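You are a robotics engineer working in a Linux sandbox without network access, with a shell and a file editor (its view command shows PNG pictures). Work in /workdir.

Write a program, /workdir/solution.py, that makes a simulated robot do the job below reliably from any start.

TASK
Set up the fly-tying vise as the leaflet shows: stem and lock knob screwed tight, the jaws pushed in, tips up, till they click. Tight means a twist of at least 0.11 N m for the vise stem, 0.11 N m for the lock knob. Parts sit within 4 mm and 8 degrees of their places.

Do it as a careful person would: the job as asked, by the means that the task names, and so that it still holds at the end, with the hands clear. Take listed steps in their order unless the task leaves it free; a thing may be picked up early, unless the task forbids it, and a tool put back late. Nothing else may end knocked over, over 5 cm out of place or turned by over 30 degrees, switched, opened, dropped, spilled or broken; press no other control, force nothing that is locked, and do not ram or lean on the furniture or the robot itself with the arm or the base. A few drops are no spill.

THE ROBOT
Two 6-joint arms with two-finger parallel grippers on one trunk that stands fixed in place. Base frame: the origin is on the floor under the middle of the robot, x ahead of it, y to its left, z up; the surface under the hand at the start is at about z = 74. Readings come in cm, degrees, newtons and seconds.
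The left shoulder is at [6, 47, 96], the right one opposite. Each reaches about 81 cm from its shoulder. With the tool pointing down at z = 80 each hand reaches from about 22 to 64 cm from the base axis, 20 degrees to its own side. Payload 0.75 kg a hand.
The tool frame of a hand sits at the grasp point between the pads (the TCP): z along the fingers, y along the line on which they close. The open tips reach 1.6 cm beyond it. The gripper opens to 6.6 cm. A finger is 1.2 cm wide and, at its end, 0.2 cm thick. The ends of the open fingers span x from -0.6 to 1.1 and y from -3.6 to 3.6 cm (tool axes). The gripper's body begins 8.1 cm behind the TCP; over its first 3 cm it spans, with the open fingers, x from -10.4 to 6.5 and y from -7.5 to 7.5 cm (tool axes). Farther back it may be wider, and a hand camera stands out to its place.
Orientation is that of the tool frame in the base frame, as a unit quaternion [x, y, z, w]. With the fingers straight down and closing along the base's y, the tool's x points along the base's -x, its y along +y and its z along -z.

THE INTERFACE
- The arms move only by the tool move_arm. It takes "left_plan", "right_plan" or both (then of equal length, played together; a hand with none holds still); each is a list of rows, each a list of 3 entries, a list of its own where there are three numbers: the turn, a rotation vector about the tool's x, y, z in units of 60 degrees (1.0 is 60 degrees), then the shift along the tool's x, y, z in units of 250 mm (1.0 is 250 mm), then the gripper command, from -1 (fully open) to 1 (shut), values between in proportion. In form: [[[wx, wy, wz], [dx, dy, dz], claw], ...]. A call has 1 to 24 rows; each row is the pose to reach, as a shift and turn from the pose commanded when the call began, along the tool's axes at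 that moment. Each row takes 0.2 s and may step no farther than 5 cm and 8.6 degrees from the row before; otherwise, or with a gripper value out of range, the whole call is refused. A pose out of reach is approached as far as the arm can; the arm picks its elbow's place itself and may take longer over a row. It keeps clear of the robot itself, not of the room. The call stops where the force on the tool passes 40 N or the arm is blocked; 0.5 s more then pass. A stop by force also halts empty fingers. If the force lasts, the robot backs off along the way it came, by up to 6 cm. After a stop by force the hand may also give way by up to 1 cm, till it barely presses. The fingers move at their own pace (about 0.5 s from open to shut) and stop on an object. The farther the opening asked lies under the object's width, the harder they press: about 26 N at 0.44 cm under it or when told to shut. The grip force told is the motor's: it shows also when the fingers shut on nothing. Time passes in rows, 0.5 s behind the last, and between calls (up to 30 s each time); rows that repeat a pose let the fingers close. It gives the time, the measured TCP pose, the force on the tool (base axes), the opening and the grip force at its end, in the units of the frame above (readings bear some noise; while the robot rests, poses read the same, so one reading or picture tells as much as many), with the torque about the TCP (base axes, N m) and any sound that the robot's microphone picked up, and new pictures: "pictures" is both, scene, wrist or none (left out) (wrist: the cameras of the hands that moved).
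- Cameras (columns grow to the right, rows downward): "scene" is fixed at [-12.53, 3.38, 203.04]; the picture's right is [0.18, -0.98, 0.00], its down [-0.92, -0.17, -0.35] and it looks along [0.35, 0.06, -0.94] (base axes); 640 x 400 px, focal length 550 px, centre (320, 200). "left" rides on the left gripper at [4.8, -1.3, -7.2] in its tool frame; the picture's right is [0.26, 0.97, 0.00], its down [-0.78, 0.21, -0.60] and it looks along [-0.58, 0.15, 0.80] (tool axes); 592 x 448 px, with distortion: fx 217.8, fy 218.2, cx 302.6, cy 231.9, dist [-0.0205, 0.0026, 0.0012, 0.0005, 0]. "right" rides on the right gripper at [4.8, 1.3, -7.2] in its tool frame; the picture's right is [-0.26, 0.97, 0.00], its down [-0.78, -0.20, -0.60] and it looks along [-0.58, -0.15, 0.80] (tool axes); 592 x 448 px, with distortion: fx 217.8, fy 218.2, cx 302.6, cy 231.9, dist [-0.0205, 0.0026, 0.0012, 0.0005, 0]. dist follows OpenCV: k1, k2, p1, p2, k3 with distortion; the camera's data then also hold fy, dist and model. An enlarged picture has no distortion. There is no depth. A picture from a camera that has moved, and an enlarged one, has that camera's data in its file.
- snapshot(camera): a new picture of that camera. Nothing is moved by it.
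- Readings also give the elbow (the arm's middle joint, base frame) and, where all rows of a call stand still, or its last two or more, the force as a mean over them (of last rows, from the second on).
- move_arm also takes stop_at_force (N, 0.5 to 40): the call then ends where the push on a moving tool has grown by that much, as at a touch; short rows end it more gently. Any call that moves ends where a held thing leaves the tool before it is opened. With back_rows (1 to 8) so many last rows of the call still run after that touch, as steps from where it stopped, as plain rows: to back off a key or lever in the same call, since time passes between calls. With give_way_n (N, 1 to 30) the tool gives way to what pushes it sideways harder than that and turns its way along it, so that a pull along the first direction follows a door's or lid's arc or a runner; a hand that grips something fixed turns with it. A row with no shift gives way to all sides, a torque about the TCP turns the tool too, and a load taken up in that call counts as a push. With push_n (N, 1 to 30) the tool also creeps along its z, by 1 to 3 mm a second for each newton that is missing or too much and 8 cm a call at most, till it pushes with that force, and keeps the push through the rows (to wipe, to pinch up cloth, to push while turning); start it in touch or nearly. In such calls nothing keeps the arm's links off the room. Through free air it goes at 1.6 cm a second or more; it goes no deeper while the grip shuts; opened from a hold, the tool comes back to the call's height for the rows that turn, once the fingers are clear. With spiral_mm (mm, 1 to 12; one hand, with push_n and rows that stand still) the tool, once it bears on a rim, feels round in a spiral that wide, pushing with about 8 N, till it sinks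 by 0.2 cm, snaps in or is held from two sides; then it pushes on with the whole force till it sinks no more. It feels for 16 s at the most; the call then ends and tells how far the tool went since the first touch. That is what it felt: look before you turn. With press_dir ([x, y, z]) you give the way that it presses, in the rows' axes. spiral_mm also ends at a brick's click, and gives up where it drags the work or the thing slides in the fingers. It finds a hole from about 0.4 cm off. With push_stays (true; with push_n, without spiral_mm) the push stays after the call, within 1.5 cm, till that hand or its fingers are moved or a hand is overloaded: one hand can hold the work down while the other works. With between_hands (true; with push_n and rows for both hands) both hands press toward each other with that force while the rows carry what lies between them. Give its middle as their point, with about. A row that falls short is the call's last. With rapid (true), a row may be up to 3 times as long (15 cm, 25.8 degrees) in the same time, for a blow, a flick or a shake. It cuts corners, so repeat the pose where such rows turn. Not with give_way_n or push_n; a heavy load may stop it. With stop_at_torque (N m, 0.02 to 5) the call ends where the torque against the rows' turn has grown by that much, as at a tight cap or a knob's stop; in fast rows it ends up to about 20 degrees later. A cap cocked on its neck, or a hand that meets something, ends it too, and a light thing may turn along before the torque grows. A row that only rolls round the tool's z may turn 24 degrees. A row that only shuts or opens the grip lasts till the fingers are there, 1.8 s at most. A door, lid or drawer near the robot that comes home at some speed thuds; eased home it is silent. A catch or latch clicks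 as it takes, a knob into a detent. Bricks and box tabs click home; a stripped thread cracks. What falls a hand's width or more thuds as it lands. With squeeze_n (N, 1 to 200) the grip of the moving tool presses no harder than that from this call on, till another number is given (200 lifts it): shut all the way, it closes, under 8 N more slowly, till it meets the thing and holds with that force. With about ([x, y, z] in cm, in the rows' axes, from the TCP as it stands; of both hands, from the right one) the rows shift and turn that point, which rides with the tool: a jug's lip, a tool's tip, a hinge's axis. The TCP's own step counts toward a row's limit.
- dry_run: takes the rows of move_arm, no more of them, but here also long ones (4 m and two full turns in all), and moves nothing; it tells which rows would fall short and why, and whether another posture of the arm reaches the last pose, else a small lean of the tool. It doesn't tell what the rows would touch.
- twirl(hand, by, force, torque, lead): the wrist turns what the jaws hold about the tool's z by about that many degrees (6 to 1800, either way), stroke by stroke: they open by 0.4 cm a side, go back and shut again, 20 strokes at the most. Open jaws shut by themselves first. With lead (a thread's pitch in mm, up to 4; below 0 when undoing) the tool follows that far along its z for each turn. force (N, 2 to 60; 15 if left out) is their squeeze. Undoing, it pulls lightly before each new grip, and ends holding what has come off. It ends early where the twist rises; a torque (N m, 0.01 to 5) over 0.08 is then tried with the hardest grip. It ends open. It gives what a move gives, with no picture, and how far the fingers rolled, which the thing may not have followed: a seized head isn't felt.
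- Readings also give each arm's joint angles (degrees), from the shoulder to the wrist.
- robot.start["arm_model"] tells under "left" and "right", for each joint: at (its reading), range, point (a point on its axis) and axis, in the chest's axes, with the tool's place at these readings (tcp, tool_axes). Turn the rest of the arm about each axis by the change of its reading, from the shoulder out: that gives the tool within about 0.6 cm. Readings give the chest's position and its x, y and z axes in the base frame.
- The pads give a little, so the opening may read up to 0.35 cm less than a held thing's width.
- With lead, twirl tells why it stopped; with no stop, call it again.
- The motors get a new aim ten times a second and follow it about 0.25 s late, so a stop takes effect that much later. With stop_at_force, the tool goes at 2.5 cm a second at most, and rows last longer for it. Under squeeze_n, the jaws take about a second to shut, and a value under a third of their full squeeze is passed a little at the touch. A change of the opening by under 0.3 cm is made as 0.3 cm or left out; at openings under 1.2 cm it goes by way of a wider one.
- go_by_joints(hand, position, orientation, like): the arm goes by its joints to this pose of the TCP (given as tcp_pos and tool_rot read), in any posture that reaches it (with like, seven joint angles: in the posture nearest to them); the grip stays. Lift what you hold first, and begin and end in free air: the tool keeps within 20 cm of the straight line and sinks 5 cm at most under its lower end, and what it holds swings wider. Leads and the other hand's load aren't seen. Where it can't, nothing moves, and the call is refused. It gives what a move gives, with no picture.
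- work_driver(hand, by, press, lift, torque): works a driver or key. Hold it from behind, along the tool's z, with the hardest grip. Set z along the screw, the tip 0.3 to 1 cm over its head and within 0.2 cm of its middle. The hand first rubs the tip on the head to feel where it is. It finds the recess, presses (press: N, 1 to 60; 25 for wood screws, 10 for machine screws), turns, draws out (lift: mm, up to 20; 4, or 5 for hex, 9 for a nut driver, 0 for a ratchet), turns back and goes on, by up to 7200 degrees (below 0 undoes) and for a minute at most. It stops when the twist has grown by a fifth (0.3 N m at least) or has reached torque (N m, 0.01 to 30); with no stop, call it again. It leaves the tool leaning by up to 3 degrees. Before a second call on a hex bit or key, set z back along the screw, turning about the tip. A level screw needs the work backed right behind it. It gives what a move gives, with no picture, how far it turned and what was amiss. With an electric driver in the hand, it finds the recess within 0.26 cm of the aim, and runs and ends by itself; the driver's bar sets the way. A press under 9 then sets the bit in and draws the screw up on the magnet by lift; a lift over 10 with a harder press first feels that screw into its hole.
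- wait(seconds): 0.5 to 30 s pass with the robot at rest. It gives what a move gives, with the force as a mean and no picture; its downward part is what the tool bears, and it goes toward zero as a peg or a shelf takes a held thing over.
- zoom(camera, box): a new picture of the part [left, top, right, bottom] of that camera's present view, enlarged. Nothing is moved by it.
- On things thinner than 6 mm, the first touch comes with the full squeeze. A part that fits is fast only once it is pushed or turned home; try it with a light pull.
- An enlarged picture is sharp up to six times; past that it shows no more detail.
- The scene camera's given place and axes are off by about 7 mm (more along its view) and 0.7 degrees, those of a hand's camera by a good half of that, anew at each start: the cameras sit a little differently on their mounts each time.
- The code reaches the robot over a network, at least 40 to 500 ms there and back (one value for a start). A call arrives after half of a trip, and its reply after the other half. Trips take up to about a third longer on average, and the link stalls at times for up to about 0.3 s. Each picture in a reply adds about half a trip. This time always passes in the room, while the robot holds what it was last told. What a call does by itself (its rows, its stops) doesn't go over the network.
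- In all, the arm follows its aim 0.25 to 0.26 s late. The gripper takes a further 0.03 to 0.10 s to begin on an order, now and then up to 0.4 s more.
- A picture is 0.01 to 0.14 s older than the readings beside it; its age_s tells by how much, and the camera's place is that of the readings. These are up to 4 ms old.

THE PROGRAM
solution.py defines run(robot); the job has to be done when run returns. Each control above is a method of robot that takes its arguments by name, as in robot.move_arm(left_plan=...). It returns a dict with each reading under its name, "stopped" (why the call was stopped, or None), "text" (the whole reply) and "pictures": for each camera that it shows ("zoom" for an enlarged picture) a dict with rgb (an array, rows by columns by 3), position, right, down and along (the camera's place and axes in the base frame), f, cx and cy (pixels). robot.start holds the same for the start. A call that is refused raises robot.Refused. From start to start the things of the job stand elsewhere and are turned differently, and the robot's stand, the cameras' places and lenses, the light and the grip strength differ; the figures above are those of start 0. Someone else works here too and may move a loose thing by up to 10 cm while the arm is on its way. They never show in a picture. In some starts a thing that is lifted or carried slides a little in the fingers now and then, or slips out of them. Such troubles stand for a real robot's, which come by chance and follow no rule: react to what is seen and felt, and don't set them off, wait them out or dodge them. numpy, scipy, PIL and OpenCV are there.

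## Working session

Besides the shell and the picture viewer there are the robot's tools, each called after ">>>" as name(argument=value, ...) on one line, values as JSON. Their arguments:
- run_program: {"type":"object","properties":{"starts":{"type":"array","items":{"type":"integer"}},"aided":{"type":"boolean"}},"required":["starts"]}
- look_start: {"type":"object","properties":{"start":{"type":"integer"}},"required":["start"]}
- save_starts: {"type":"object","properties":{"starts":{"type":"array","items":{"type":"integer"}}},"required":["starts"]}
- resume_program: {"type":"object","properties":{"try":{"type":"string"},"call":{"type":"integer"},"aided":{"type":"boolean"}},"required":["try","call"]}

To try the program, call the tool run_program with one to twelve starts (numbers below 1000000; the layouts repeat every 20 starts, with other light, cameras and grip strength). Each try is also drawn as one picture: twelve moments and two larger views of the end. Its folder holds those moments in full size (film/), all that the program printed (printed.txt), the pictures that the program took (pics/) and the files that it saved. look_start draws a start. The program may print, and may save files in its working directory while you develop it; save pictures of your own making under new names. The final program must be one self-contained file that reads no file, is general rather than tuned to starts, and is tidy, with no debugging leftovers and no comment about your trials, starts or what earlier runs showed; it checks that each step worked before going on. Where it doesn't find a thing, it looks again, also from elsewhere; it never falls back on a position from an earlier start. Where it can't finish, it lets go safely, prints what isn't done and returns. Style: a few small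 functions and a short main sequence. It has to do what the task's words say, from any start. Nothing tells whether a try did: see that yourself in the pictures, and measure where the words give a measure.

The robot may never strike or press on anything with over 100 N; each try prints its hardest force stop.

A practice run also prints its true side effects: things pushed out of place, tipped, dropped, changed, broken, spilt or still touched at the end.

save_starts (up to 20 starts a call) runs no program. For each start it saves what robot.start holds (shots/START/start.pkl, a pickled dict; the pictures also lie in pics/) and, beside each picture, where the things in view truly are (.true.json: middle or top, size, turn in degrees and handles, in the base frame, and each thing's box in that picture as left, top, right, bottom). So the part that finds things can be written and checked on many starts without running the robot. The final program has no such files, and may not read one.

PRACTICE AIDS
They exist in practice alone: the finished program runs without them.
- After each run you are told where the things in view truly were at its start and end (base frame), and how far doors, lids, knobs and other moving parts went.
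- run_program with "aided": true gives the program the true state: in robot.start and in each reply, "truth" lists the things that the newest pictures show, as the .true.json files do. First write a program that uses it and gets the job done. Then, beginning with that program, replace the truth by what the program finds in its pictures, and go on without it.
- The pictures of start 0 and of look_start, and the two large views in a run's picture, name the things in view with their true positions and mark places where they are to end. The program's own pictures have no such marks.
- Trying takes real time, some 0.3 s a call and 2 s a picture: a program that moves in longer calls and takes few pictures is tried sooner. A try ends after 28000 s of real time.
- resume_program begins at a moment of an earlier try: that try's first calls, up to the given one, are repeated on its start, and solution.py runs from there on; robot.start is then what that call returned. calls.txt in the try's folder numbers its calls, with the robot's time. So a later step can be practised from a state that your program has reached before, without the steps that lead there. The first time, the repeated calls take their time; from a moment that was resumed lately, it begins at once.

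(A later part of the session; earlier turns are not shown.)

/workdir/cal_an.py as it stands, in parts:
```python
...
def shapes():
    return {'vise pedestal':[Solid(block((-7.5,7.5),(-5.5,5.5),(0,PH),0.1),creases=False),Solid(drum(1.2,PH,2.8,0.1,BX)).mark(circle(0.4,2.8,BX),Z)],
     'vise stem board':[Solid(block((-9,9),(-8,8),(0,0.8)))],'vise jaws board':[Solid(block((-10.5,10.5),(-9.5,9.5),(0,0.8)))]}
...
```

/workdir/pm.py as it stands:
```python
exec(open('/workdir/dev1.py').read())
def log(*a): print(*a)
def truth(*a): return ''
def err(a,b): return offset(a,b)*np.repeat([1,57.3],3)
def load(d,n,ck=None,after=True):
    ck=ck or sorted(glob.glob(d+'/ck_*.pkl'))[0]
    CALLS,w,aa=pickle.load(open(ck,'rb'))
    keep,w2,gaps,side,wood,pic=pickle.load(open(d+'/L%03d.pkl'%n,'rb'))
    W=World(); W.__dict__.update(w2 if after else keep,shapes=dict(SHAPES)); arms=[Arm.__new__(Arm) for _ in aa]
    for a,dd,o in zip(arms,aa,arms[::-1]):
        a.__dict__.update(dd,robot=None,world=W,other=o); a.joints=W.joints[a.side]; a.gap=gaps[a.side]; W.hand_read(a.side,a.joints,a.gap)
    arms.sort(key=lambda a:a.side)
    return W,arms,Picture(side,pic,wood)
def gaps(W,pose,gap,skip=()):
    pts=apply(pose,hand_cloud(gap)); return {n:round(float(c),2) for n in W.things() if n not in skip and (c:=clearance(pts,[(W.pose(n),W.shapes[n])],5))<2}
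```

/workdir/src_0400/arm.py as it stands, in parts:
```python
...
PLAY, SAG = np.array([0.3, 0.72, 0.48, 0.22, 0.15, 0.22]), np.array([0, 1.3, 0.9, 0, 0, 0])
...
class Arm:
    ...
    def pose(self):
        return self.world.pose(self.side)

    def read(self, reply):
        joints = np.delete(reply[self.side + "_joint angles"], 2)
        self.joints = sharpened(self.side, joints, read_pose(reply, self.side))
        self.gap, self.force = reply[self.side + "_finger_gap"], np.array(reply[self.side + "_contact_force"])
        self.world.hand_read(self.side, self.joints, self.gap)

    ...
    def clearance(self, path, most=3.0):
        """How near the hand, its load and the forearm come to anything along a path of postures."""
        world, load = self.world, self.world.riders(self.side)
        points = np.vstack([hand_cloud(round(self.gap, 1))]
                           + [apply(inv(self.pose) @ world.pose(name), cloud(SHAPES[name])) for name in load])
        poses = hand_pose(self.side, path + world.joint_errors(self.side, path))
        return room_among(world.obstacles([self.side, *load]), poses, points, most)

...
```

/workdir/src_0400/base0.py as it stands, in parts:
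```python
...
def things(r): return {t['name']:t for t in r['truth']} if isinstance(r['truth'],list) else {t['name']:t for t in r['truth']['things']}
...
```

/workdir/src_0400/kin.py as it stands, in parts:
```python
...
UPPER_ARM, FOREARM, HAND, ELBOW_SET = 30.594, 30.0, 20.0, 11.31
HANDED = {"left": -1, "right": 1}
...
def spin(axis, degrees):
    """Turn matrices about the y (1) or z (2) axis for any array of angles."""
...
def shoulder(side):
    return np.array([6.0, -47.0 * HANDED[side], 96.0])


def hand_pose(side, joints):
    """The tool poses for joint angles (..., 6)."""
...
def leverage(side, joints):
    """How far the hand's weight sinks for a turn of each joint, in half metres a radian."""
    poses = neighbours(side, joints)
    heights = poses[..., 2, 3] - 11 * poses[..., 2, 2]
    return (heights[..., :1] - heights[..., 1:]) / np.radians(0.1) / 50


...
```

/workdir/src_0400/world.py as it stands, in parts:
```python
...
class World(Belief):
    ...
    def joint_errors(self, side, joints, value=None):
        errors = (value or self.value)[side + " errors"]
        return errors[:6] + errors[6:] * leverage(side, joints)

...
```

```bash
cd /workdir && sed -n '/straddle .*knob/,$p' runs/037_start18/log.txt | grep -v 'CHECKPOINT' | cut -c1-300
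```

```text
[290 508s] straddle [-0.11 -0.   -0.44  0.1   0.34  0.15] [ 0.02  0.05 -0.01  0.66 -0.47 -0.16]  TRUE ped (41.5 2.4 75.4; 177.0) knob [-0.   -0.01 19.9 ] yaw -77 tilt 0
[297 516s] turn 133 twist 0.00 idle 0.04 lag -0.6 gap 2.27 z 94.25 [ 0.02 -0.08]
[302 525s] turn 403 twist -0.04 idle 0.04 lag -1.0 gap 2.24 z 94.17 [ 0.05 -0.09]
[307 534s] turn 673 twist 0.14 idle 0.04 lag -0.9 gap 2.11 z 94.16 [2.   1.47]
[312 548s] turn 943 twist -0.02 idle 0.04 lag -0.7 gap 2.22 z 94.09 [-0.1  -0.01]
[317 558s] turn 1213 twist 0.00 idle 0.04 lag -0.5 gap 2.24 z 94.09 [-0.23  0.06]
[322 567s] turn 1483 twist 0.06 idle 0.04 lag -0.8 gap 2.24 z 94.27 [-0.29  0.11]
[327 576s] turn 1753 twist -0.02 idle 0.04 lag -0.6 gap 2.24 z 94.26 [-0.25  0.1 ]
[332 586s] turn 2023 twist 0.01 idle 0.04 lag -0.9 gap 2.24 z 94.21 [-0.29  0.13]
[337 593s] turn 2090 twist -0.05 idle 0.04 lag -0.9 gap 2.24 z 94.38 [-0.33  0.12]
[338 594s] turn 2104 twist 0.00 idle 0.04 lag -0.6 gap 2.24 z 94.36 [-0.33  0.14]
[339 595s] turn 2118 twist 0.04 idle 0.04 lag -0.7 gap 2.24 z 94.36 [-0.31  0.14]
[340 596s] turn 2132 twist -0.01 idle 0.04 lag -0.5 gap 2.24 z 94.36 [-0.31  0.15]
[341 597s] turn 2146 twist 0.03 idle 0.04 lag -0.4 gap 2.24 z 94.36 [-0.3   0.15]
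[342 598s] turn 2160 twist 0.01 idle 0.04 lag -0.5 gap 2.24 z 94.35 [-0.28  0.14]
[343 599s] turn 2174 twist -0.02 idle 0.04 lag -0.6 gap 2.24 z 94.36 [-0.28  0.15]
[344 600s] turn 2188 twist 0.00 idle 0.04 lag -0.4 gap 2.24 z 94.35 [-0.28  0.15]
[345 600s] turn 2202 twist 0.01 idle 0.04 lag -0.4 gap 2.24 z 94.35 [-0.27  0.14]
[346 602s] turn 2216 twist -0.03 idle 0.04 lag -0.4 gap 2.24 z 94.35 [-0.27  0.15]
[347 602s] turn 2230 twist 0.00 idle 0.04 lag -0.7 gap 2.24 z 94.34 [-0.26  0.14]
[348 603s] turn 2244 twist -0.02 idle 0.04 lag -0.5 gap 2.24 z 94.34 [-0.26  0.13]
[349 604s] turn 2258 twist 0.02 idle 0.04 lag -0.4 gap 2.24 z 94.34 [-0.26  0.13]
[350 605s] turn 2272 twist 0.00 idle 0.04 lag -0.5 gap 2.24 z 94.34 [-0.26  0.12]
[351 606s] turn 2286 twist 0.01 idle 0.04 lag -0.7 gap 2.24 z 94.33 [-0.26  0.11]
[356 613s] turn 2300 twist 0.00 idle 0.04 lag -0.7 gap 2.24 z 94.06 [-0.36  0.06]
[357 614s] turn 2314 twist 0.02 idle 0.04 lag -0.4 gap 2.24 z 94.06 [-0.36  0.08]
[358 615s] turn 2328 twist 0.05 idle 0.04 lag -0.6 gap 2.24 z 94.06 [-0.38  0.09]
[359 616s] turn 2342 twist 0.04 idle 0.04 lag -0.8 gap 2.24 z 94.06 [-0.37  0.12]
[360 617s] turn 2356 twist 0.05 idle 0.04 lag -0.7 gap 2.24 z 94.07 [-0.35  0.11]
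[361 618s] turn 2370 twist -0.01 idle 0.04 lag -0.6 gap 2.24 z 94.07 [-0.35  0.14]
[362 619s] turn 2384 twist 0.10 idle 0.04 lag -0.7 gap 2.24 z 94.05 [-0.34  0.15]
[363 620s] turn 2388 twist 0.07 idle 0.04 lag -0.6 gap 2.24 z 94.06 [-0.34  0.16]
[364 621s] turn 2392 twist 0.06 idle 0.04 lag -0.6 gap 2.24 z 94.06 [-0.33  0.16]
[365 622s] turn 2406 twist 0.11 idle 0.04 lag -0.7 gap 2.24 z 94.06 [-0.3   0.16]
[366 623s] turn 2410 twist 0.10 idle 0.04 lag -0.5 gap 2.24 z 94.06 [-0.3   0.16]
[367 624s] turn 2414 twist 0.11 idle 0.04 lag -0.7 gap 2.24 z 94.06 [-0.29  0.16]
[368 625s] turn 2418 twist 0.07 idle 0.04 lag -0.5 gap 2.24 z 94.06 [-0.28  0.15]
[369 626s] turn 2422 twist 0.13 idle 0.04 lag -0.6 gap 2.24 z 94.06 [-0.29  0.17]
[370 627s] turn 2426 twist 0.10 idle 0.04 lag -0.6 gap 2.24 z 94.06 [-0.28  0.16]
[371 628s] turn 2430 twist 0.16 idle 0.04 lag -0.9 gap 2.24 z 94.06 [-0.27  0.15]
[372 628s] turn 2434 twist 0.17 idle 0.04 lag -0.7 gap 2.24 z 94.06 [-0.26  0.15]
[373 629s] turn 2438 twist 0.15 idle 0.04 lag -0.8 gap 2.24 z 94.06 [-0.26  0.15]
[374 630s] turn 2442 twist 0.17 idle 0.04 lag -0.9 gap 2.24 z 94.06 [-0.26  0.16]
[375 631s] turn 2446 twist 0.13 idle 0.04 lag -0.9 gap 2.24 z 94.05 [-0.26  0.16]
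[376 632s] turn 2450 twist 0.17 idle 0.04 lag -0.9 gap 2.24 z 94.05 [-0.25  0.16]
[377 633s] turn 2454 twist 0.15 idle 0.04 lag -1.0 gap 2.24 z 94.05 [-0.25  0.16]
[378 634s] turn 2458 twist 0.20 idle 0.04 lag -0.7 gap 2.24 z 94.05 [-0.25  0.16]
[379 635s] hand yaw -18.8
[381 636s] look left pedestal pedestal 1.04 1.01 0.36 |stem board 0.56 |head 0.96 |dish 0.72 |cradle 0.79 |sleeve 0.93 |knob 1.00 moved [-0.14 -0.55  1.55  4.43  2.04 25.44]
[384 645s] look right pedestal pedestal -0.07 |stem board -0.16 |head 0.71 |dish 0.60 |cradle 0.37 |sleeve -0.13 |knob 0.17 moved [ 0.07  1.39 -0.29  1.13  0.16  0.19]
[385 645s] look right knob knob 0.21 0.16 moved [-0.01 -0.03 -0.01 -0.28 -0.04 -0.15]
[385 645s] tight knob False True [ -0.01   0.01  18.56   0.03  -0.01 -18.95]  TRUE ped (40.7 0.9 75.4; 151.0) knob [ 0.02 -0.04 19.3 ] yaw -158 tilt 0 head [-0.42 -1.31 17.4 ] yaw -18 tilt 90 dish [ 3.75 -0.37  5.6 ] yaw 175 tilt 0 cradle [ 4.1  -4.52 15.3 ] yaw 132 tilt 2
[385 645s] plan jaws left 1.73 [3.25 0.   0.97] tilt -24
[389 655s] look left jaws jaws 0.13 0.13 |jaws board -0.07 moved [ 0.11 -0.01 -0.43 -0.32 -0.01 -0.37]
[391 657s] look left jaws jaws 0.11 |jaws board -0.29 moved [-0.08  0.06  0.01  0.14 -0.26  0.04]
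[393 660s] grip jaws 1.54 [-3.44  0.01 -0.79]
[395 662s] look left jaws jaws 0.23 0.21 |jaws board -0.26 moved [ 0.04 -0.   -0.05 -0.98  0.05 -0.09]
[398 671s] look right jaws jaws 0.25 0.24 |head 0.33 0.18 |jaws board 0.18 |dish 0.24 |cradle 0.81 |sleeve -0.08 |knob 0.35 moved [ 0.15  0.26 -0.21  0.29  0.11 -0.11]
[399 671s] look left jaws jaws 0.15 0.15 |head 0.26 0.26 |pedestal 0.10 |stem board -0.06 |jaws board -0.16 |dish 0.50 |cradle 0.43 |sleeve -0.14 |knob 0.01 moved [ 0.   -0.   -0.01 -0.08 -0.11 -0.04]
[401 676s] look right jaws jaws 0.24 0.19 |head 0.19 0.16 moved [ 0.1   0.01 -0.27 -0.23 -0.66 -0.41]
[402 676s] look left jaws jaws 0.36 0.27 |head 0.41 0.29 moved [-0.12  0.02  0.03 -0.55 -1.57 -0.23]
[405 683s] look right jaws jaws 0.19 0.17 |head 0.22 0.16 moved [-0.11  0.01 -0.17  0.16  0.13 -2.15]
[406 683s] look left jaws jaws 0.28 0.23 |head 0.23 0.19 moved [-0.07 -0.    0.04 -0.72 -1.39  0.05]
[406 683s] peck jaws [2.   0.2  0.09 0.13 0.58 0.07] sunk -0.00 trim [0. 0. 0.] [4.8, -4.5, -1.4]  TRUE ped (40.7 0.9 75.5; 151.0) jaws [ 7.95 -0.32 18.3 ] yaw -121 tilt 89
[408 688s] look right jaws jaws 0.15 0.19 |head 0.21 0.19 moved [-0.   -0.11 -0.3   0.25 -0.06 -1.29]
[409 688s] look left jaws jaws 0.27 0.19 |head 0.21 0.22 moved [-0.04 -0.05 -0.03  0.15 -1.5   0.8 ]
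[409 688s] peck jaws [ 2.02  0.25  0.13  1.12  0.38 -0.36] sunk -0.02 trim [0. 0. 0.] [6.3, -6.7, -1.1]  TRUE ped (40.7 0.9 75.5; 151.0) jaws [ 7.95 -0.32 18.4 ] yaw -135 tilt 88
[411 691s] look right jaws jaws 0.23 0.24 |head 0.29 0.16 moved [ 0.03 -0.28 -0.01  0.09  0.84 -0.71]
[412 691s] look left jaws jaws 0.29 0.21 |head 0.21 0.28 moved [-0.05 -0.01  0.05  0.33 -0.43  0.37]
[415 698s] look right jaws jaws 0.21 0.11 |head 0.23 0.20 moved [ 0.3   0.08 -0.2  -1.7  -0.63 -2.53]
[416 698s] look left jaws jaws 0.26 0.27 |head 0.27 0.22 moved [-0.   -0.14 -0.23  0.4   0.19  1.77]
[416 698s] peck jaws [ 2.04  0.01 -0.61  1.81 -0.41  2.  ] sunk -1.00 trim [ 0.   -0.09 -0.05] [8.3, -8.2, -2.4]  TRUE ped (40.7 0.9 75.5; 151.0) jaws [ 8.   -0.41 17.6 ] yaw -155 tilt 88
[418 702s] look right jaws jaws 0.14 0.11 |head 0.25 0.22 moved [ 0.11 -0.06 -0.18 -0.65  0.32 -0.48]
[419 702s] look left jaws jaws 0.21 0.15 |head 0.22 0.24 moved [ 0.05 -0.04 -0.08 -0.   -1.02  0.33]
[421 707s] look right jaws jaws 0.18 0.16 |head 0.23 0.20 moved [ 0.19  0.02 -0.27 -0.04  0.72 -0.82]
[422 707s] look left jaws jaws 0.21 0.22 |head 0.32 0.34 0.24 moved [-0.03 -0.    0.02  0.22  0.11 -0.03]
[422 707s] peck jaws [ 2.03  0.05 -0.24  0.12 -0.84  0.55] sunk -0.03 trim [ 0.   -0.09  0.16] [6.9, -6.1, -2.2]  TRUE ped (40.7 0.9 75.5; 151.0) jaws [ 7.91 -0.46 17.9 ] yaw 137 tilt 89
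[424 712s] look right jaws jaws 0.10 |head 0.26 0.21 moved [ 0.07 -0.04 -0.04  0.04  0.69 -0.3 ]
[425 712s] look left jaws jaws 0.18 0.11 |head 0.25 0.22 moved [-0.09 -0.02  0.23 -0.05  2.14  0.17]
[425 712s] peck jaws [ 1.27 -0.04 -0.14 -0.09 -1.98 -0.43] sunk 0.73 trim [ 0.   -0.09  0.16] [0.0, 2.4, -5.8]  TRUE ped (40.7 0.9 75.4; 151.0) jaws [ 7.38 -0.53 18.1 ] yaw 113 tilt 89
[427 716s] look right jaws jaws 0.17 0.11 |head 0.23 0.19 moved [-0.1  -0.07 -0.09 -0.41  0.    1.72]
[428 716s] look left jaws jaws 0.15 0.13 |head 0.20 0.18 moved [-0.22  0.    0.15 -1.3   0.28  0.01]
[428 716s] slide [ 0.69  0.02  0.05 -1.33  1.88 -0.81] [-0.1  3.9 -0.7]  TRUE ped (40.7 0.9 75.4; 151.0) jaws [ 6.8  -0.51 17.9 ] yaw 16 tilt 92
[430 720s] look right jaws jaws 0.24 0.17 |head 0.22 0.20 moved [-0.01 -0.06 -0.   -0.21 -0.74 -0.23]
[431 720s] look left jaws jaws 0.06 |head 0.19 0.22 moved [-0.13  0.01  0.01 -0.77  0.03 -0.28]
[431 720s] slide [ 0.25  0.    0.05  0.05 -0.17  0.32] [ 4.3 -5.1 -0.4]  TRUE ped (40.7 0.9 75.4; 151.0) jaws [ 6.3  -0.44 18.  ] yaw -137 tilt 89
[431 720s] steady sleeve right 1.11 [0.04 0.03 4.19] tilt 75
[435 734s] look right sleeve sleeve -0.16 |dish 0.31 |cradle 0.17 moved [-0.34  0.28 -0.03  0.04 -0.29 -0.12]
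[437 737s] look right sleeve sleeve -0.07 |dish 0.33 |cradle 0.43 moved [-0.1   0.    0.01  0.2  -0.13  0.06]
[441 743s] press 4 [-3.41  2.09 -0.04] [ 6.2 -4.8 -5.3] | [ 3.75 -2.29 -7.96] [-2.9  0.   9.5] | [-0.05 -0.04  0.   -0.21 -0.03  0.02] [ 0.04  0.03 -0.04  0.3   0.12 -0.32]  TRUE ped (40.7 0.9 75.4; 151.0) jaws [ 6.25 -0.35 18.1 ] yaw -154 tilt 89
[443 746s] press 8 [-6.83  4.17 -0.08] [ 7.2 -3.5 -5.6] | [  7.51  -4.59 -10.91] [-3.2  9.6  7.5] | [-0.06 -0.08 -0.01  0.03  0.01  0.03] [ 0.06  0.02 -0.06  0.28  0.47 -0.39]  TRUE ped (40.7 0.9 75.4; 151.0) jaws [ 6.25 -0.35 18.1 ] yaw -140 tilt 89
[445 749s] press 11 [-9.39  5.74 -0.11] [11.  -6.8 -3. ] | [ 10.32  -6.31 -10.88] [-6.3 12.7  7.6] | [-0.09 -0.09 -0.01 -0.19 -0.02 -0.02] [ 0.05  0.02 -0.07  0.39  0.58 -0.3 ]  TRUE ped (40.7 0.9 75.4; 151.0) jaws [ 6.25 -0.35 18.1 ] yaw -157 tilt 89
[447 752s]    ! move_arm None ['heard: snap']
[447 752s] press 13 [-11.09   6.78  -0.13] [11.1 -7.2 -6.4] | [ 11.24  -6.87 -10.87] [-7.  14.8  6.1] | [-0.25 -0.02 -0.    0.24  0.42  0.04] [ 0.06  0.03 -0.08  0.61  0.6  -0.33]  TRUE ped (40.7 0.9 75.4; 151.0) jaws [ 6.08 -0.45 18.1 ] yaw -145 tilt 89
[449 755s] press 9 [-7.68  4.69 -0.09] [ 8.  -5.2 -2.9] | [  8.45  -5.16 -10.9 ] [-4.2 12.5  7.8] | [-0.21 -0.09 -0.05  0.01  0.14 -0.22] [ 0.02  0.03 -0.06  0.28  0.46 -0.14]  TRUE ped (40.7 0.9 75.4; 150.0) jaws [ 6.17 -0.36 18.  ] yaw -99 tilt 90
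[451 758s] press 5 [-4.27  2.61 -0.05] [ 1.6  2.  -3.8] | [ 4.69 -2.87 -9.95] [-0.1  8.6  6.3] | [-0.2  -0.08 -0.04  0.29  0.3  -0.11] [ 0.06 -0.04 -0.06  0.27  0.53 -0.27]  TRUE ped (40.7 0.9 75.4; 150.0) jaws [ 6.22 -0.45 18.  ] yaw -100 tilt 90
[453 761s] press 1 [-0.85  0.52 -0.01] [ 0.9 -2.7 -1.1] | [ 0.94 -0.57 -1.99] [0.7 4.4 0.5] | [-0.2  -0.07 -0.04 -0.01  0.11 -0.29] [ 0.04 -0.08 -0.05  0.23  0.39 -0.23]  TRUE ped (40.7 0.9 75.4; 150.0) jaws [ 6.22 -0.45 18.  ] yaw -94 tilt 90
[455 764s] press 0 [-0.  0. -0.] [-2.5  2.8 -5.1] | [ 0. -0.  0.] [ 1.2 -0.9 -0.4] | [-0.2  -0.04 -0.04 -0.01  0.16 -0.32] [ 0.03 -0.08 -0.05  0.14  0.17 -0.22]  TRUE ped (40.7 0.9 75.4; 150.0) jaws [ 6.22 -0.45 18.  ] yaw -88 tilt 90
[466 786s] END  TRUE ped (40.7 0.9 75.4; 150.0) stem [ 0.02 -0.1  10.6 ] yaw -90 tilt 0 dish [ 3.75 -0.37  5.6 ] yaw 176 tilt 0 sleeve [ 0.02 -0.1   9.9 ] yaw 32 tilt 0 cradle [ 4.27 -4.46 15.3 ] yaw 135 tilt 2 head [-0.4  -1.38 17.4 ] yaw -12 tilt 90 knob [ 0.02 -0.1  19.3 ] yaw -157 tilt 0 jaws [ 
```

```bash
cd /workdir && cat src/kin.py; sed -n '/peck knob/,/straddle/p' runs/037_start18/log.txt | cut -c1-250; grep -n '^ *\(28[0-9]\|29[0-3]\)' runs/037_start18/calls.txt | cut -c1-260; grep -h 'leant' runs/03[0-7]*/log.txt | wc -l; grep -l leant runs/*/log.txt
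```

```text
# ---------------------------------------------------------------- the arms' kinematics

UPPER_ARM, FOREARM, HAND, ELBOW_SET = 30.594, 30.0, 20.0, 11.31
HANDED = {"left": -1, "right": 1}
LOWEST, HIGHEST = np.array([-80, -95, 22, -172, 12, -172]), np.array([110, 66, 168, 172, 120, 172])


def spin(axis, degrees):
    """Turn matrices about the y (1) or z (2) axis for any array of angles."""
    cos, sin = np.cos(np.radians(degrees)), np.sin(np.radians(degrees))
    a, b = (axis + 1) % 3, (axis + 2) % 3
    matrix = np.zeros(np.shape(cos) + (3, 3))
    matrix[..., axis, axis], matrix[..., a, a], matrix[..., b, b] = 1, cos, cos
    matrix[..., a, b], matrix[..., b, a] = -sin, sin
    return matrix


def shoulder(side):
    return np.array([6.0, -47.0 * HANDED[side], 96.0])


def hand_pose(side, joints):
    """The tool poses for joint angles (..., 6)."""
    q, sign = np.moveaxis(joints, -1, 0), HANDED[side]
    waist = spin(2, sign * q[0])
    upper, fore = waist @ spin(1, q[1] + ELBOW_SET), waist @ spin(1, q[1] + q[2])
    pose = np.zeros(np.shape(q[0]) + (4, 4))
    pose[..., :3, :3], pose[..., 3, 3] = fore @ spin(2, sign * q[3]) @ spin(1, q[4]) @ spin(2, sign * q[5]), 1
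    pose[..., :3, 3] = shoulder(side) + UPPER_ARM * upper[..., 2] + FOREARM * fore[..., 2] + HAND * pose[..., :3, 2]
    return pose


def joint_angles(side, poses):
    """The joint angles for tool poses (..., 4, 4), with the elbow up and the wrist always bent the same way."""
    sign, out = HANDED[side], np.moveaxis(poses[..., :3, 3] - HAND * poses[..., :3, 2] - shoulder(side), -1, 0)
    span, pitch = norm(out, axis=0), np.degrees(np.arctan2(np.hypot(out[0], out[1]), out[2]))
    at_shoulder, at_wrist = [np.degrees(np.arccos(np.clip((a * a + span ** 2 - b * b) / (2 * a * span), -1, 1)))
                             for a, b in ((UPPER_ARM, FOREARM), (FOREARM, UPPER_ARM))]
    rest = np.swapaxes(spin(2, heading(out)) @ spin(1, pitch + at_wrist), -1, -2) @ poses[..., :3, :3]
    return np.stack([sign * heading(out), pitch - at_shoulder - ELBOW_SET, at_shoulder + at_wrist + ELBOW_SET,
                     sign * heading([rest[..., 0, 2], rest[..., 1, 2]]),
                     np.degrees(np.arccos(np.clip(rest[..., 2, 2], -1, 1))),
                     sign * heading([-rest[..., 2, 0], rest[..., 2, 1]])], axis=-1)


def neighbours(side, joints):
    """The tool pose, and the six poses with one joint turned by a tenth of a degree."""
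    return hand_pose(side, joints[..., None, :] + np.vstack([np.zeros(6), np.eye(6) * 0.1]))


def leverage(side, joints):
    """How far the hand's weight sinks for a turn of each joint, in half metres a radian."""
    poses = neighbours(side, joints)
    heights = poses[..., 2, 3] - 11 * poses[..., 2, 2]
    return (heights[..., :1] - heights[..., 1:]) / np.radians(0.1) / 50


def sharpened(side, joints, pose):
    """Rounded joint readings, made finer by the tool pose read with them."""
    here, *others = neighbours(side, joints)
    weights = np.repeat([6, 30], 3)
    slopes = np.array([offset(here, other) * weights for other in others]) / 0.1
    return joints + np.linalg.solve(slopes @ slopes.T + np.eye(6), slopes @ (offset(here, pose) * weights))


def strain(joints):
    """How awkward postures are: it grows near the joints' limits and a straight wrist, and is endless beyond them."""
    room = np.minimum(joints - LOWEST, HIGHEST - joints)
    return np.where((room > 0).all(-1), np.exp(-np.abs(room) / 12).sum(-1), np.inf)


[274 476s] peck knob [ 0.03  0.   -0.01 -0.09  0.06  0.13] sunk 0.31 trim [0. 0. 0.] [0.6, 1.9, 5.3]  TRUE ped (41.5 2.4 75.4; 177.0) knob [-0.   -0.01 19.9 ] yaw -77 tilt 0
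[274 476s] CHECKPOINT knob_in
[277 481s] CHECKPOINT knob_3
[280 489s] look right knob knob 0.15 0.16 |head 0.32 0.28 moved [-0.42  0.22 -0.16 -1.46 -1.07 -0.49]
[284 498s] look left head head 0.25 0.26 |pedestal -0.17 moved [-0.08 -0.16 -0.03  0.13 -0.1  -0.1 ]
[286 500s] look left head head 0.33 0.31 |pedestal -0.12 moved [-0.07  0.02 -0.02 -0.06 -0.    0.11]
[290 508s] straddle [-0.11 -0.   -0.44  0.1   0.34  0.15] [ 0.02  0.05 -0.01  0.66 -0.47 -0.16]  TRUE ped (41.5 2.4 75.4; 177.0) knob [-0.   -0.01 19.9 ] yaw -77 tilt 0
280:280 489.4 s zoom
281:281 493.4 s move_arm
282:282 494.3 s move_arm
283:283 497.6 s move_arm
284:284 497.9 s zoom
285:285 499.5 s move_arm
286:286 499.7 s zoom
287:287 501.4 s move_arm
288:288 503.5 s move_arm
289:289 505.6 s move_arm
290:290 507.7 s move_arm
291:291 508.6 s move_arm
292:292 509.8 s move_arm
293:293 510.7 s move_arm
20
runs/037_start7/log.txt
```

```bash
cd /workdir && cat build.py; ls runs/037_start18 | grep -v '^L'; grep -h 'straddle \[' runs/03[2-7]*/log.txt | cut -c1-120
```

```text
import sys
# build.py [final | dev MAIN SECONDS]
PARTS='head geo shapes kin pic est world find arm plan job'.split()
import os
src=''.join(open(f'/workdir/src/{p}.py').read().rstrip('\n')+'\n\n\n' for p in PARTS if os.path.exists(f'/workdir/src/{p}.py')).rstrip('\n')+'\n'
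if __name__=='__main__':
    if sys.argv[1]=='final': src=''.join(l for l in src.splitlines(True) if not l.rstrip().endswith('#dev'))
    else:
        src+='\n\n'+open('/workdir/exp/devlib.py').read()+'\n\n'+open(sys.argv[2]).read()+f'''
_run=run
def run(robot):
    import faulthandler,traceback
    faulthandler.dump_traceback_later({int(sys.argv[3])}, exit=True)
    try: _run(Logged(robot))
    except Exception: traceback.print_exc(file=sys.stdout)
    dump(); print("wall",round(time.time()-T0),"cpu",round(time.process_time()))
'''
    open('/workdir/solution.py','w').write(src)
calls.txt
ck_cradle_1.pkl
ck_cradle_2.pkl
ck_cradle_3.pkl
ck_cradle_in.pkl
ck_dish_1.pkl
ck_dish_2.pkl
ck_dish_3.pkl
ck_dish_in.pkl
ck_head_1.pkl
ck_head_2.pkl
ck_head_3.pkl
ck_head_in.pkl
ck_jaws_1.pkl
ck_jaws_2.pkl
ck_jaws_3.pkl
ck_jaws_in.pkl
ck_knob_1.pkl
ck_knob_2.pkl
ck_knob_3.pkl
ck_knob_4.pkl
ck_knob_in.pkl
ck_knob_straddled.pkl
ck_sleeve_1.pkl
ck_sleeve_2.pkl
ck_sleeve_3.pkl
ck_sleeve_in.pkl
ck_steadied.pkl
ck_stem_1.pkl
ck_stem_2.pkl
ck_stem_3.pkl
ck_stem_4.pkl
ck_stem_in.pkl
ck_stem_straddled.pkl
film
film.png
log.txt
pics
printed.txt
rec.pkl
solution.py
[74 130s] straddle [ 0.07 -0.07  0.03  0.06  0.13  0.08] [ 0.    0.   -0.03 -0.05 -0.11  6.46]  TRUE ped (42.1 6.8 75.4;
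[309 506s] straddle [-0.04  0.   -0.02  0.01  0.15 -0.04] [-0.06  0.14  0.13  0.17 -0.3  -0.42]  TRUE ped (42.1 6.8 75.4
[70 110s] straddle [-0.1  -0.02  0.03  0.17  0.17  0.06] [ 0.02  0.01 -0.01  0.09 -0.24  1.3 ]  TRUE ped (41.3 9.4 75.4;
[329 502s] straddle [ 0.04 -0.09  0.21 -0.14 -0.22  0.02] [-0.04 -0.    0.08 -0.75 -0.63 -0.21]  TRUE ped (41.3 9.4 75.4
[415 621s] straddle [-0.26  0.23 -0.57  0.7   0.7   0.01] [-0.03  0.01 -0.51 -1.22  0.18 -0.09]  TRUE ped (41.3 9.4 75.4
[67 112s] straddle [ 0.02 -0.02  0.04 -0.1  -0.09  0.03] [ 0.02 -0.01 -0.05 -0.06 -0.02  4.51]  TRUE ped (41.8 15.6 75.4
[301 530s] straddle [ 0.06  0.07 -0.11  0.26  0.06 -0.15] [-0.   -0.06  0.02  0.19  0.31  0.1 ]  TRUE ped (41.8 15.7 75.
[57 91s] straddle [ 0.05 -0.06 -0.03 -0.19 -0.13  0.05] [ 0.01 -0.01 -0.09  0.14  0.03 -0.04]  TRUE ped (40.6 4.6 75.4; 
[329 539s] straddle [ 0.04  0.02 -0.01 -0.    0.2  -0.02] [-0.03  0.16 -0.05  0.08 -0.1  -0.37]  TRUE ped (40.5 4.6 75.4
[54 112s] straddle [-0.1  -0.01 -0.07 -0.04  0.11  0.17] [ 0.   -0.01 -0.04 -0.16  0.24 -0.23]  TRUE ped (41.1 16.6 75.4
[64 125s] straddle [0.08 0.03 0.01 0.11 0.05 0.24] [ 0.01 -0.   -0.05 -0.04 -0.19 -0.64]  TRUE ped (41.8 15.6 75.4; 7.0)
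[58 100s] straddle [ 0.07 -0.02  0.03 -0.01 -0.09  0.25] [ 0.05  0.   -0.06 -0.08 -0.07  0.78]  TRUE ped (41.8 15.5 75.4
[55 107s] straddle [ 0.05 -0.09 -0.   -0.05 -0.13  0.16] [ 0.01 -0.02 -0.07 -0.17  0.18 -0.22]  TRUE ped (41.1 16.6 75.4
[59 108s] straddle [ 0.13 -0.05 -0.02 -0.13 -0.38 -0.2 ] [-0.   -0.02 -0.05  0.16  0.02 -0.84]  TRUE ped (35.5 14.5 75.4
[78 133s] straddle [-0.04 -0.06  0.07  0.16 -0.06  0.01] [-0.01  0.   -0.02 -0.17  0.15  1.41]  TRUE ped (41.6 2.4 75.4;
[290 508s] straddle [-0.11 -0.   -0.44  0.1   0.34  0.15] [ 0.02  0.05 -0.01  0.66 -0.47 -0.16]  TRUE ped (41.5 2.4 75.4
[81 152s] straddle [-0.   -0.08  0.08 -0.1  -0.07 -0.19] [ 0.02 -0.   -0.06  0.11 -0.21 -0.98]  TRUE ped (40.3 18.4 75.4
[286 550s] straddle [ 0.02  0.09  0.09  0.14 -0.06 -0.13] [ 0.03 -0.02  0.04 -0.07 -0.99  0.  ]  TRUE ped (40.3 18.4 75.
[80 148s] straddle [-0.16  0.02 -0.2   0.02  0.22  0.28] [ 0.03 -0.   -0.13 -0.18 -0.14 -2.01]  TRUE ped (49.3 18.8 75.4
[141 244s] straddle [-0.06  0.07 -0.05  0.05  0.04 -0.05] [-0.03 -0.02 -0.59 -0.17 -0.07 13.45]  TRUE ped (49.0 18.6 75.
```

```bash
cd /workdir && cat > t_b.py <<'E'
exec(open('/workdir/pm.py').read())
R=pickle.load(open('runs/037_start18/rec.pkl','rb'))
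calls=[l.split() for l in open('runs/037_start18/calls.txt')]
mv=[int(c[0]) for c in calls if c[-1]=='move_arm']
print(len(mv),len(R))
for n,(s,a,j,f,t) in zip(mv,R):
    if 283<=n<=313: print(n,s,'aim-j',a-j,'nosag',a-j+SAG*leverage(s,j),'z %.2f'%hand_pose(s,j)[2,3],hand_pose(s,j)[:2,3],j[:3],f)
E
export OMP_NUM_THREADS=1 OPENBLAS_NUM_THREADS=1; timeout 120 python3 t_b.py
```

```text
340 340
283 left aim-j [ 0.28 -0.96 -0.45 -0.4  -0.38 -0.47] nosag [ 0.28  0.46  0.09 -0.4  -0.38 -0.47] z 97.98 [37.29  1.7 ] [56.11 42.24 40.53] [-3.0, 3.7, -1.4]
285 left aim-j [ 0.35 -2.36  0.13 -0.12 -0.42  0.16] nosag [ 0.35 -0.94  0.67 -0.12 -0.42  0.16] z 96.35 [37.29  1.75] [56.13 41.74 44.57] [2.4, -5.4, 0.8]
287 left aim-j [ 0.39 -2.2   0.23 -0.15 -0.25  0.47] nosag [ 0.39 -0.78  0.77 -0.15 -0.25  0.47] z 94.58 [37.37  1.7 ] [56.12 41.53 48.34] [3.4, -5.4, -0.4]
288 left aim-j [ 0.11 -2.06 -0.52 -0.22  0.39  0.03] nosag [ 0.11 -0.64  0.02 -0.22  0.39  0.03] z 94.31 [37.3   1.69] [56.08 41.36 49.16] [3.0, -2.9, -0.7]
289 left aim-j [ 0.07 -1.38 -0.14  0.06 -0.44 -0.07] nosag [ 0.07  0.04  0.4   0.06 -0.44 -0.07] z 95.06 [37.4   1.66] [56.13 41.31 47.83] [-0.4, 1.9, -1.6]
290 left aim-j [-0.01 -0.8  -0.74 -0.22  0.36 -0.16] nosag [-0.01  0.62 -0.2  -0.22  0.36 -0.16] z 94.02 [37.16  1.71] [56.2  41.52 49.41] [-2.3, 1.8, -0.5]
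291 left aim-j [-0.01 -1.45 -0.48 -0.18 -0.02  0.  ] nosag [-0.01 -0.03  0.06 -0.18 -0.02  0.  ] z 94.02 [37.11  1.66] [56.2  41.55 49.34] [0.5, 0.2, 0.7]
292 left aim-j [ 0.01 -1.45 -0.46 -0.1  -0.    0.58] nosag [ 0.01 -0.03  0.08 -0.1  -0.    0.58] z 94.03 [37.15  1.67] [56.19 41.55 49.33] [0.4, -2.3, 0.3]
293 left aim-j [ 0.02 -1.42 -0.54 -0.1  -0.18 -0.51] nosag [ 0.02 -0.    0.01 -0.1  -0.18 -0.51] z 94.02 [37.11  1.75] [56.18 41.52 49.4 ] [-0.8, 2.1, -1.0]
294 left aim-j [ 0.   -1.45 -0.18 -0.01 -0.3  -0.32] nosag [ 0.   -0.03  0.37 -0.01 -0.3  -0.32] z 94.18 [37.17  1.69] [56.2  41.56 49.04] [0.9, -2.4, 1.1]
295 left aim-j [ 0.   -1.42 -0.39 -0.02 -0.13 -0.61] nosag [ 0.   -0.    0.16 -0.02 -0.13 -0.61] z 94.10 [37.16  1.69] [56.2  41.53 49.25] [-0.9, 1.2, -0.4]
296 left aim-j [ 0.06 -1.46 -0.38 -0.03  0.   -0.41] nosag [ 0.06 -0.04  0.17 -0.03  0.   -0.41] z 94.07 [37.23  1.69] [56.14 41.56 49.24] [1.8, -1.4, 1.1]
297 left aim-j [ 0.05 -1.43 -0.47 -0.02  0.18 -0.6 ] nosag [ 0.05 -0.01  0.07 -0.02  0.18 -0.6 ] z 94.05 [37.24  1.66] [56.15 41.53 49.34] [0.6, -2.7, -0.2]
298 left aim-j [ 0.08 -1.41 -0.47 -0.19 -0.22 -0.19] nosag [ 0.08  0.01  0.08 -0.19 -0.22 -0.19] z 94.07 [37.14  1.75] [56.12 41.51 49.33] [-1.2, 1.9, -0.9]
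299 left aim-j [ 0.08 -1.42 -0.54 -0.19  0.02  0.98] nosag [ 0.08  0.    0.   -0.19  0.02  0.98] z 94.02 [37.17  1.71] [56.12 41.52 49.41] [0.6, -0.5, 0.4]
300 left aim-j [ 0.14 -1.38 -0.57 -0.35  0.07  0.48] nosag [ 0.14  0.04 -0.03 -0.35  0.07  0.48] z 94.04 [37.18  1.7 ] [56.11 41.48 49.44] [1.3, -0.7, -0.8]
301 left aim-j [ 0.12 -1.39 -0.57 -0.25  0.27  0.29] nosag [ 0.12  0.03 -0.03 -0.25  0.27  0.29] z 94.03 [37.23  1.65] [56.13 41.5  49.44] [4.1, -4.0, 3.5]
302 left aim-j [ 0.08 -1.64 -0.24 -0.05  0.04 -1.  ] nosag [ 0.08 -0.22  0.31 -0.05  0.04 -1.  ] z 93.97 [37.27  1.65] [56.17 41.75 49.1 ] [0.8, -3.4, -0.5]
303 left aim-j [ 0.06 -1.62 -0.14  0.05 -0.18  0.07] nosag [ 0.06 -0.2   0.4   0.05 -0.18  0.07] z 94.04 [37.25  1.69] [56.2  41.72 49.01] [1.1, -2.0, 0.2]
304 left aim-j [ 0.07 -1.6  -0.37 -0.02  0.07  0.8 ] nosag [ 0.07 -0.18  0.18 -0.02  0.07  0.8 ] z 93.94 [37.25  1.68] [56.18 41.71 49.23] [1.3, -2.8, 0.7]
305 left aim-j [ 0.06 -1.73 -0.36 -0.06  0.31  0.38] nosag [ 0.06 -0.31  0.19 -0.06  0.31  0.38] z 93.88 [37.21  1.61] [56.2  41.71 49.34] [2.1, -1.4, 0.9]
306 left aim-j [ 0.1  -1.7  -0.34 -0.24  0.01  0.28] nosag [ 0.1  -0.28  0.2  -0.24  0.01  0.28] z 93.91 [37.13  1.68] [56.17 41.68 49.33] [2.6, -2.0, 0.0]
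307 left aim-j [ 2.26 -1.53 -0.57  1.31  0.31 -0.91] nosag [ 2.26 -0.11 -0.03  1.31  0.31 -0.91] z 93.98 [39.28  3.18] [54.01 41.51 49.56] [3.7, 2.7, -2.9]
308 left aim-j [ 2.23 -1.57 -0.57  1.14  0.32 -0.6 ] nosag [ 2.23 -0.15 -0.02  1.14  0.32 -0.6 ] z 93.94 [39.21  3.12] [54.04 41.54 49.56] [4.9, 1.8, -3.4]
309 left aim-j [ 0.22 -1.65 -0.15 -0.12 -0.57  0.89] nosag [ 0.22 -0.23  0.39 -0.12 -0.57  0.89] z 94.06 [37.19  1.88] [56.04 41.62 49.14] [-2.1, 1.9, -1.1]
310 left aim-j [ 0.3  -1.73  0.05 -0.08 -0.38  0.18] nosag [ 0.3  -0.3   0.6  -0.08 -0.38  0.18] z 94.07 [37.32  1.7 ] [56.07 41.63 49.12] [0.7, -0.5, 0.9]
311 left aim-j [ 0.11 -1.68 -0.23  0.01 -0.9   0.1 ] nosag [ 0.11 -0.26  0.31  0.01 -0.9   0.1 ] z 93.96 [37.04  1.84] [56.27 41.58 49.41] [-3.0, 2.6, 2.5]
312 left aim-j [ 0.08 -1.64 -0.44  0.1  -0.29 -0.71] nosag [ 0.08 -0.22  0.1   0.1  -0.29 -0.71] z 93.89 [37.12  1.73] [56.3  41.55 49.62] [0.2, -0.3, -0.1]
313 left aim-j [ 0.06 -1.58 -0.54 -0.02  0.09 -0.04] nosag [ 0.06 -0.16  0.   -0.02  0.09 -0.04] z 93.90 [37.12  1.62] [56.31 41.48 49.72] [0.6, -0.5, -0.8]
```

```bash
cd /workdir && cat > t_b.py <<'E'
exec(open('/workdir/pm.py').read())
def fore(side,q):
    s=HANDED[side]; w=spin(2,s*q[0]); e=shoulder(side)+UPPER_ARM*(w@spin(1,q[1]+ELBOW_SET))[:,2]; r=e+FOREARM*(w@spin(1,q[1]+q[2]))[:,2]
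    return np.linspace(e,r,16)
for n in (475,482,489,497,558,565,575,580):
    W,arms,p=load('runs/037_start7',n)
    for a in arms:
        q=a.joints+W.joint_errors(a.side,a.joints); P=fore(a.side,q)
        print(n,a.side,a.joints.round(),P[0],P[-1],a.pose[:3,3],{k:round(float(c),1) for k in W.things() if k!=a.side and (c:=clearance(P,[(W.pose(k),W.shapes[k])],15))<10})
print(W.pose('leaflet'))
print(pickle.load(open('shots/0/start.pkl','rb'))['arm_model']['left'])
E
export OMP_NUM_THREADS=1 OPENBLAS_NUM_THREADS=1; timeout 120 python3 t_b.py; ls runs/037_start7/film
```

```text
475 left [ 65.  55.  77. -81. 104. 132.] [ 18.11  21.77 108.36] [27.83  1.52 88.48] [42.5  15.15 88.21] {'table': 7.5}
475 right [ 10. -25. 110.   0.  84.  10.] [ -1.35 -48.24 125.67] [ 28.11 -43.26 128.3 ] [ 32.08 -42.61 108.71] {}
482 left [ 59.  65.  56. -78. 117. 121.] [ 21.45  21.69 103.53] [34.92 -0.38 88.31] [44.8  17.02 88.35] {'jaws': 7.4, 'right': 2.7}
482 right [ 78.  31.  77. -69.  45.  92.] [ 10.35 -26.98 118.72] [ 16.41   0.94 109.6 ] [ 31.69   9.85 100.42] {}
489 left [ 59.  65.  56. -78. 117. 121.] [ 21.44  21.67 103.49] [34.88 -0.36 88.2 ] [44.73 17.07 88.33] {'jaws': 7.4, 'right': 2.6}
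489 right [ 78.  31.  77. -69.  45.  92.] [ 10.36 -26.97 118.71] [ 16.45   0.96 109.59] [ 31.68   9.9  100.4 ] {}
497 left [ 64.  70.  44. -79. 121. 116.] [ 19.77  20.05 100.5 ] [32.19 -4.25 88.06] [42.26 13.07 88.14] {'table': 8.9, 'jaws': 10.0, 'right': 3.1}
497 right [ 78.  31.  77. -69.  45.  92.] [ 10.37 -26.82 118.58] [ 16.41   1.07 109.32] [ 31.56  10.12 100.11] {}
558 left [ 65.  54.  78. -82. 103. 133.] [ 17.93  21.84 108.68] [27.38  1.92 88.34] [42.45 15.15 88.19] {'table': 7.1}
558 right [ 10. -25. 111.   0.  84.  10.] [ -1.4  -48.21 125.66] [ 28.1  -43.37 128.21] [ 31.98 -42.72 108.6 ] {}
565 left [ 60.  65.  56. -78. 117. 121.] [ 21.33  21.59 103.45] [34.65 -0.49 88.12] [44.68 16.82 88.23] {'jaws': 7.5, 'right': 2.6}
565 right [ 78.  31.  77. -68.  45.  91.] [ 10.47 -26.88 118.61] [ 16.66   1.02 109.49] [ 31.92   9.84 100.13] {}
575 left [ 58.  71.  41. -77. 124. 116.] [ 22.38  21.53 100.39] [37.45 -1.91 89.29] [44.7  16.72 88.87] {'head': 9.7, 'jaws': 7.0, 'right': 2.9}
575 right [ 78.  31.  77. -68.  45.  91.] [ 10.5  -26.75 118.48] [ 16.69   1.13 109.27] [31.86  9.95 99.92] {}
580 left [ 58.  71.  39. -77. 125. 115.] [ 22.5   21.57 100.11] [37.88 -2.14 90.05] [44.79 16.57 89.38] {'head': 9.7, 'jaws': 6.8, 'right': 3.0}
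580 right [ 78.  31.  76. -68.  45.  91.] [ 10.55 -26.78 118.5 ] [ 16.83   1.11 109.39] [ 32.04   9.93 100.09] {}
[[ 0.99 -0.15 -0.   55.57]
 [ 0.15  0.99 -0.   13.36]
 [ 0.    0.    1.   74.15]
 [ 0.    0.    0.    1.  ]]
{'at': [41.63, 12.71, 0.0, 88.55, 0.06, 80.03, 41.4], 'range': [[-175.0, 175.0], [-104.0, 70.0], [0.0, 0.0], [2.0, 178.0], [-175.0, 175.0], [-105.0, 126.0], [-175.0, 175.0]], 'point': [[6.0, 47.0, -4.8], [6.0, 47.0, 0.0], [6.0, 47.0, 0.0], [15.27, 38.76, 27.96], [29.93, 25.72, 24.05], [37.26, 19.21, 22.1], [37.08, 19.36, 11.63]], 'axis': [[0.0, 0.0, -1.0], [0.6644, 0.7474, 0.0], [0.0, 0.0, 0.0], [0.6644, 0.7474, 0.0], [-0.733, 0.6516, 0.1952], [0.6642, 0.7475, -0.001], [0.0174, -0.0142, 0.9997]], 'slides': [False, False, False, False, False, False, False], 'tcp': [36.92, 19.49, 2.13], 'tool_axes': [[-0.9999, 0.003, 0.0167], [0.0032, 0.9999, 0.0141], [-0.0167, 0.0142, -0.9998]]}
00_0s.png
01_52s.png
02_93s.png
03_141s.png
04_198s.png
05_280s.png
06_354s.png
07_491s.png
08_672s.png
09_827s.png
10_967s.png
11_1107s.png
```

```bash
cd /workdir && cat > t_b.py <<'E'
exec(open('/workdir/pm.py').read())
R=pickle.load(open('runs/037_start7/rec.pkl','rb'))
calls=[l.split() for l in open('runs/037_start7/calls.txt')]
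print(calls[413:420])
mv=[int(c[0]) for c in calls if c[-1]=='move_arm']
print(len(mv),len(R))
for n,(s,a,j,f,t) in zip(mv,R):
    if 379<=n<=428 and s=='right': print(n,s,'j',j,'aim-j',a-j,hand_pose(s,j)[:3,3],f)
E
export OMP_NUM_THREADS=1 OPENBLAS_NUM_THREADS=1; timeout 120 python3 t_b.py
```

```text
[['414', '778.2', 's', 'move_arm'], ['415', '779.7', 's', 'move_arm'], ['416', '781.6', 's', 'move_arm'], ['417', '783.0', 's', 'move_arm'], ['418', '784.3', 's', 'move_arm'], ['419', '785.3', 's', 'move_arm'], ['420', '786.4', 's', 'move_arm']]
425 423
379 right j [ 50.41  53.02  81.21 146.49  49.95  20.6 ] aim-j [ 0.25 -0.82 -0.62  0.31 -0.11  0.14] [42.31 10.17 88.5 ] [-2.1, -3.5, 1.6]
381 right j [ 51.98  58.51  68.31 143.98  42.06  25.41] aim-j [ 0.21 -0.54 -1.29 -0.81  0.02  0.74] [43.59 13.88 88.35] [-2.4, -3.6, 2.0]
383 right j [ 53.3   64.45  55.89 140.38  36.16  31.11] aim-j [ 0.13 -1.   -0.89 -0.44  0.24  0.19] [44.24 16.88 88.06] [-3.0, -3.5, 1.0]
384 right j [ 53.23  64.75  55.49 139.99  36.05  31.52] aim-j [ 0.28 -1.27 -0.59  0.17  0.15 -0.21] [44.31 16.9  87.91] [-1.9, -3.9, 1.5]
385 right j [ 53.17  64.99  55.2  139.69  36.39  32.02] aim-j [ 2.4   0.39  0.46 -0.89 -0.85 -0.5 ] [44.28 16.93 87.88] [2.7, -4.0, 11.4]
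387 right j [ 53.19  64.75  55.5  139.69  36.15  31.82] aim-j [ 4.74  0.05  1.23 -1.68 -0.84 -0.31] [44.28 16.9  87.9 ] [8.9, -1.5, 10.9]
389 right j [ 53.19  64.72  55.49 139.58  36.09  31.81] aim-j [ 4.8   0.11  1.19 -1.57 -0.77 -0.31] [44.28 16.9  87.91] [9.9, -0.6, 10.7]
391 right j [ 53.19  64.71  55.5  139.6   36.07  32.02] aim-j [ 4.8   0.37  1.18 -1.59 -0.74 -0.51] [44.28 16.9  87.91] [11.3, 0.4, 10.8]
393 right j [ 53.2   64.72  55.5  139.6   36.06  32.03] aim-j [ 4.8   0.67  1.14 -1.59 -0.72 -0.52] [44.28 16.9  87.9 ] [11.2, 0.0, 12.6]
395 right j [ 53.2   64.73  55.5  139.69  36.05  32.01] aim-j [ 4.8   0.92  1.07 -1.67 -0.65 -0.51] [44.29 16.9  87.9 ] [11.4, 1.4, 12.4]
397 right j [ 53.19  64.83  55.5  139.96  36.35  31.99] aim-j [ 4.8   1.02  1.03 -1.95 -0.84 -0.49] [44.28 16.89 87.89] [11.0, 1.6, 14.3]
399 right j [ 53.21  64.74  55.44 139.59  35.96  32.12] aim-j [ 4.79  0.51  1.08 -1.58 -0.65 -0.62] [44.29 16.91 87.89] [9.4, 0.4, 11.8]
401 right j [ 53.19  64.72  55.48 139.59  35.97  32.11] aim-j [ 4.81  0.63  1.26 -1.56 -0.34 -0.62] [44.3  16.9  87.89] [12.2, 1.8, 11.3]
403 right j [ 53.18  64.76  55.52 139.78  36.17  32.11] aim-j [ 4.82  0.87  1.23 -1.75 -0.54 -0.62] [44.3  16.88 87.89] [11.9, 1.0, 14.4]
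405 right j [ 53.18  64.79  55.49 139.78  36.19  32.11] aim-j [ 4.82  0.8   1.09 -1.76 -0.86 -0.62] [44.3  16.88 87.87] [11.3, 3.1, 12.2]
407 right j [ 53.19  64.74  55.5  139.68  36.07  32.1 ] aim-j [ 4.82  0.57  1.14 -1.65 -0.73 -0.62] [44.3  16.89 87.88] [9.9, 0.3, 13.1]
409 right j [ 53.2   64.71  55.51 139.69  35.97  32.11] aim-j [ 4.8   0.67  1.14 -1.66 -0.52 -0.63] [44.31 16.89 87.89] [11.8, 3.2, 11.6]
411 right j [ 53.18  64.73  55.52 139.67  36.08  32.1 ] aim-j [ 4.81  0.97  1.08 -1.64 -0.45 -0.62] [44.3  16.88 87.89] [11.2, 1.5, 13.0]
413 right j [ 53.19  64.79  55.52 139.89  36.28  32.  ] aim-j [ 4.8   1.11  0.92 -1.85 -0.64 -0.52] [44.28 16.88 87.88] [10.6, 1.1, 13.2]
415 right j [ 53.25  64.84  55.3  139.68  35.97  31.91] aim-j [ 2.91  0.49  0.84 -1.15 -0.78 -0.43] [44.27 16.96 87.88] [5.1, -1.0, 11.7]
418 right j [ 53.28  64.85  55.33 139.87  35.97  31.89] aim-j [ 2.89  0.48  0.81 -1.34 -0.78 -0.41] [44.26 16.96 87.86] [5.3, -2.4, 11.5]
419 right j [ 53.21  64.85  55.29 139.48  36.02  32.09] aim-j [ 1.92 -0.28  0.44 -0.45 -0.56 -0.61] [44.27 16.94 87.87] [2.8, -1.5, 6.8]
420 right j [ 53.2   64.91  55.2  139.47  36.08  32.  ] aim-j [ 0.97 -1.12  0.12  0.07 -0.32 -0.52] [44.28 16.95 87.87] [1.3, 0.0, 2.7]
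421 right j [ 53.61  64.91  55.22 139.37  35.88  32.01] aim-j [-0.11 -1.72 -0.15  0.13  0.11 -0.23] [43.84 17.21 87.78] [1.3, -0.9, 2.0]
422 right j [ 51.88  56.92  74.56 143.49  44.77  24.72] aim-j [-0.7  -3.16 -0.25  0.86  0.39 -0.72] [42.01 12.48 86.55] [1.6, 2.8, -2.6]
425 right j [  9.57 -25.86 110.46   0.38  85.06   9.51] aim-j [ 0.13 -0.49 -0.55 -0.6   0.09  0.27] [ 31.39 -42.59 108.76] [1.6, 0.4, 1.8]
427 right j [ 53.11  25.64  69.08  21.99  48.96 -33.71] aim-j [ 0.05 -0.27 -2.   -0.05  0.04  0.08] [ 37.64   4.56 102.96] [-1.8, -2.1, -1.1]
```

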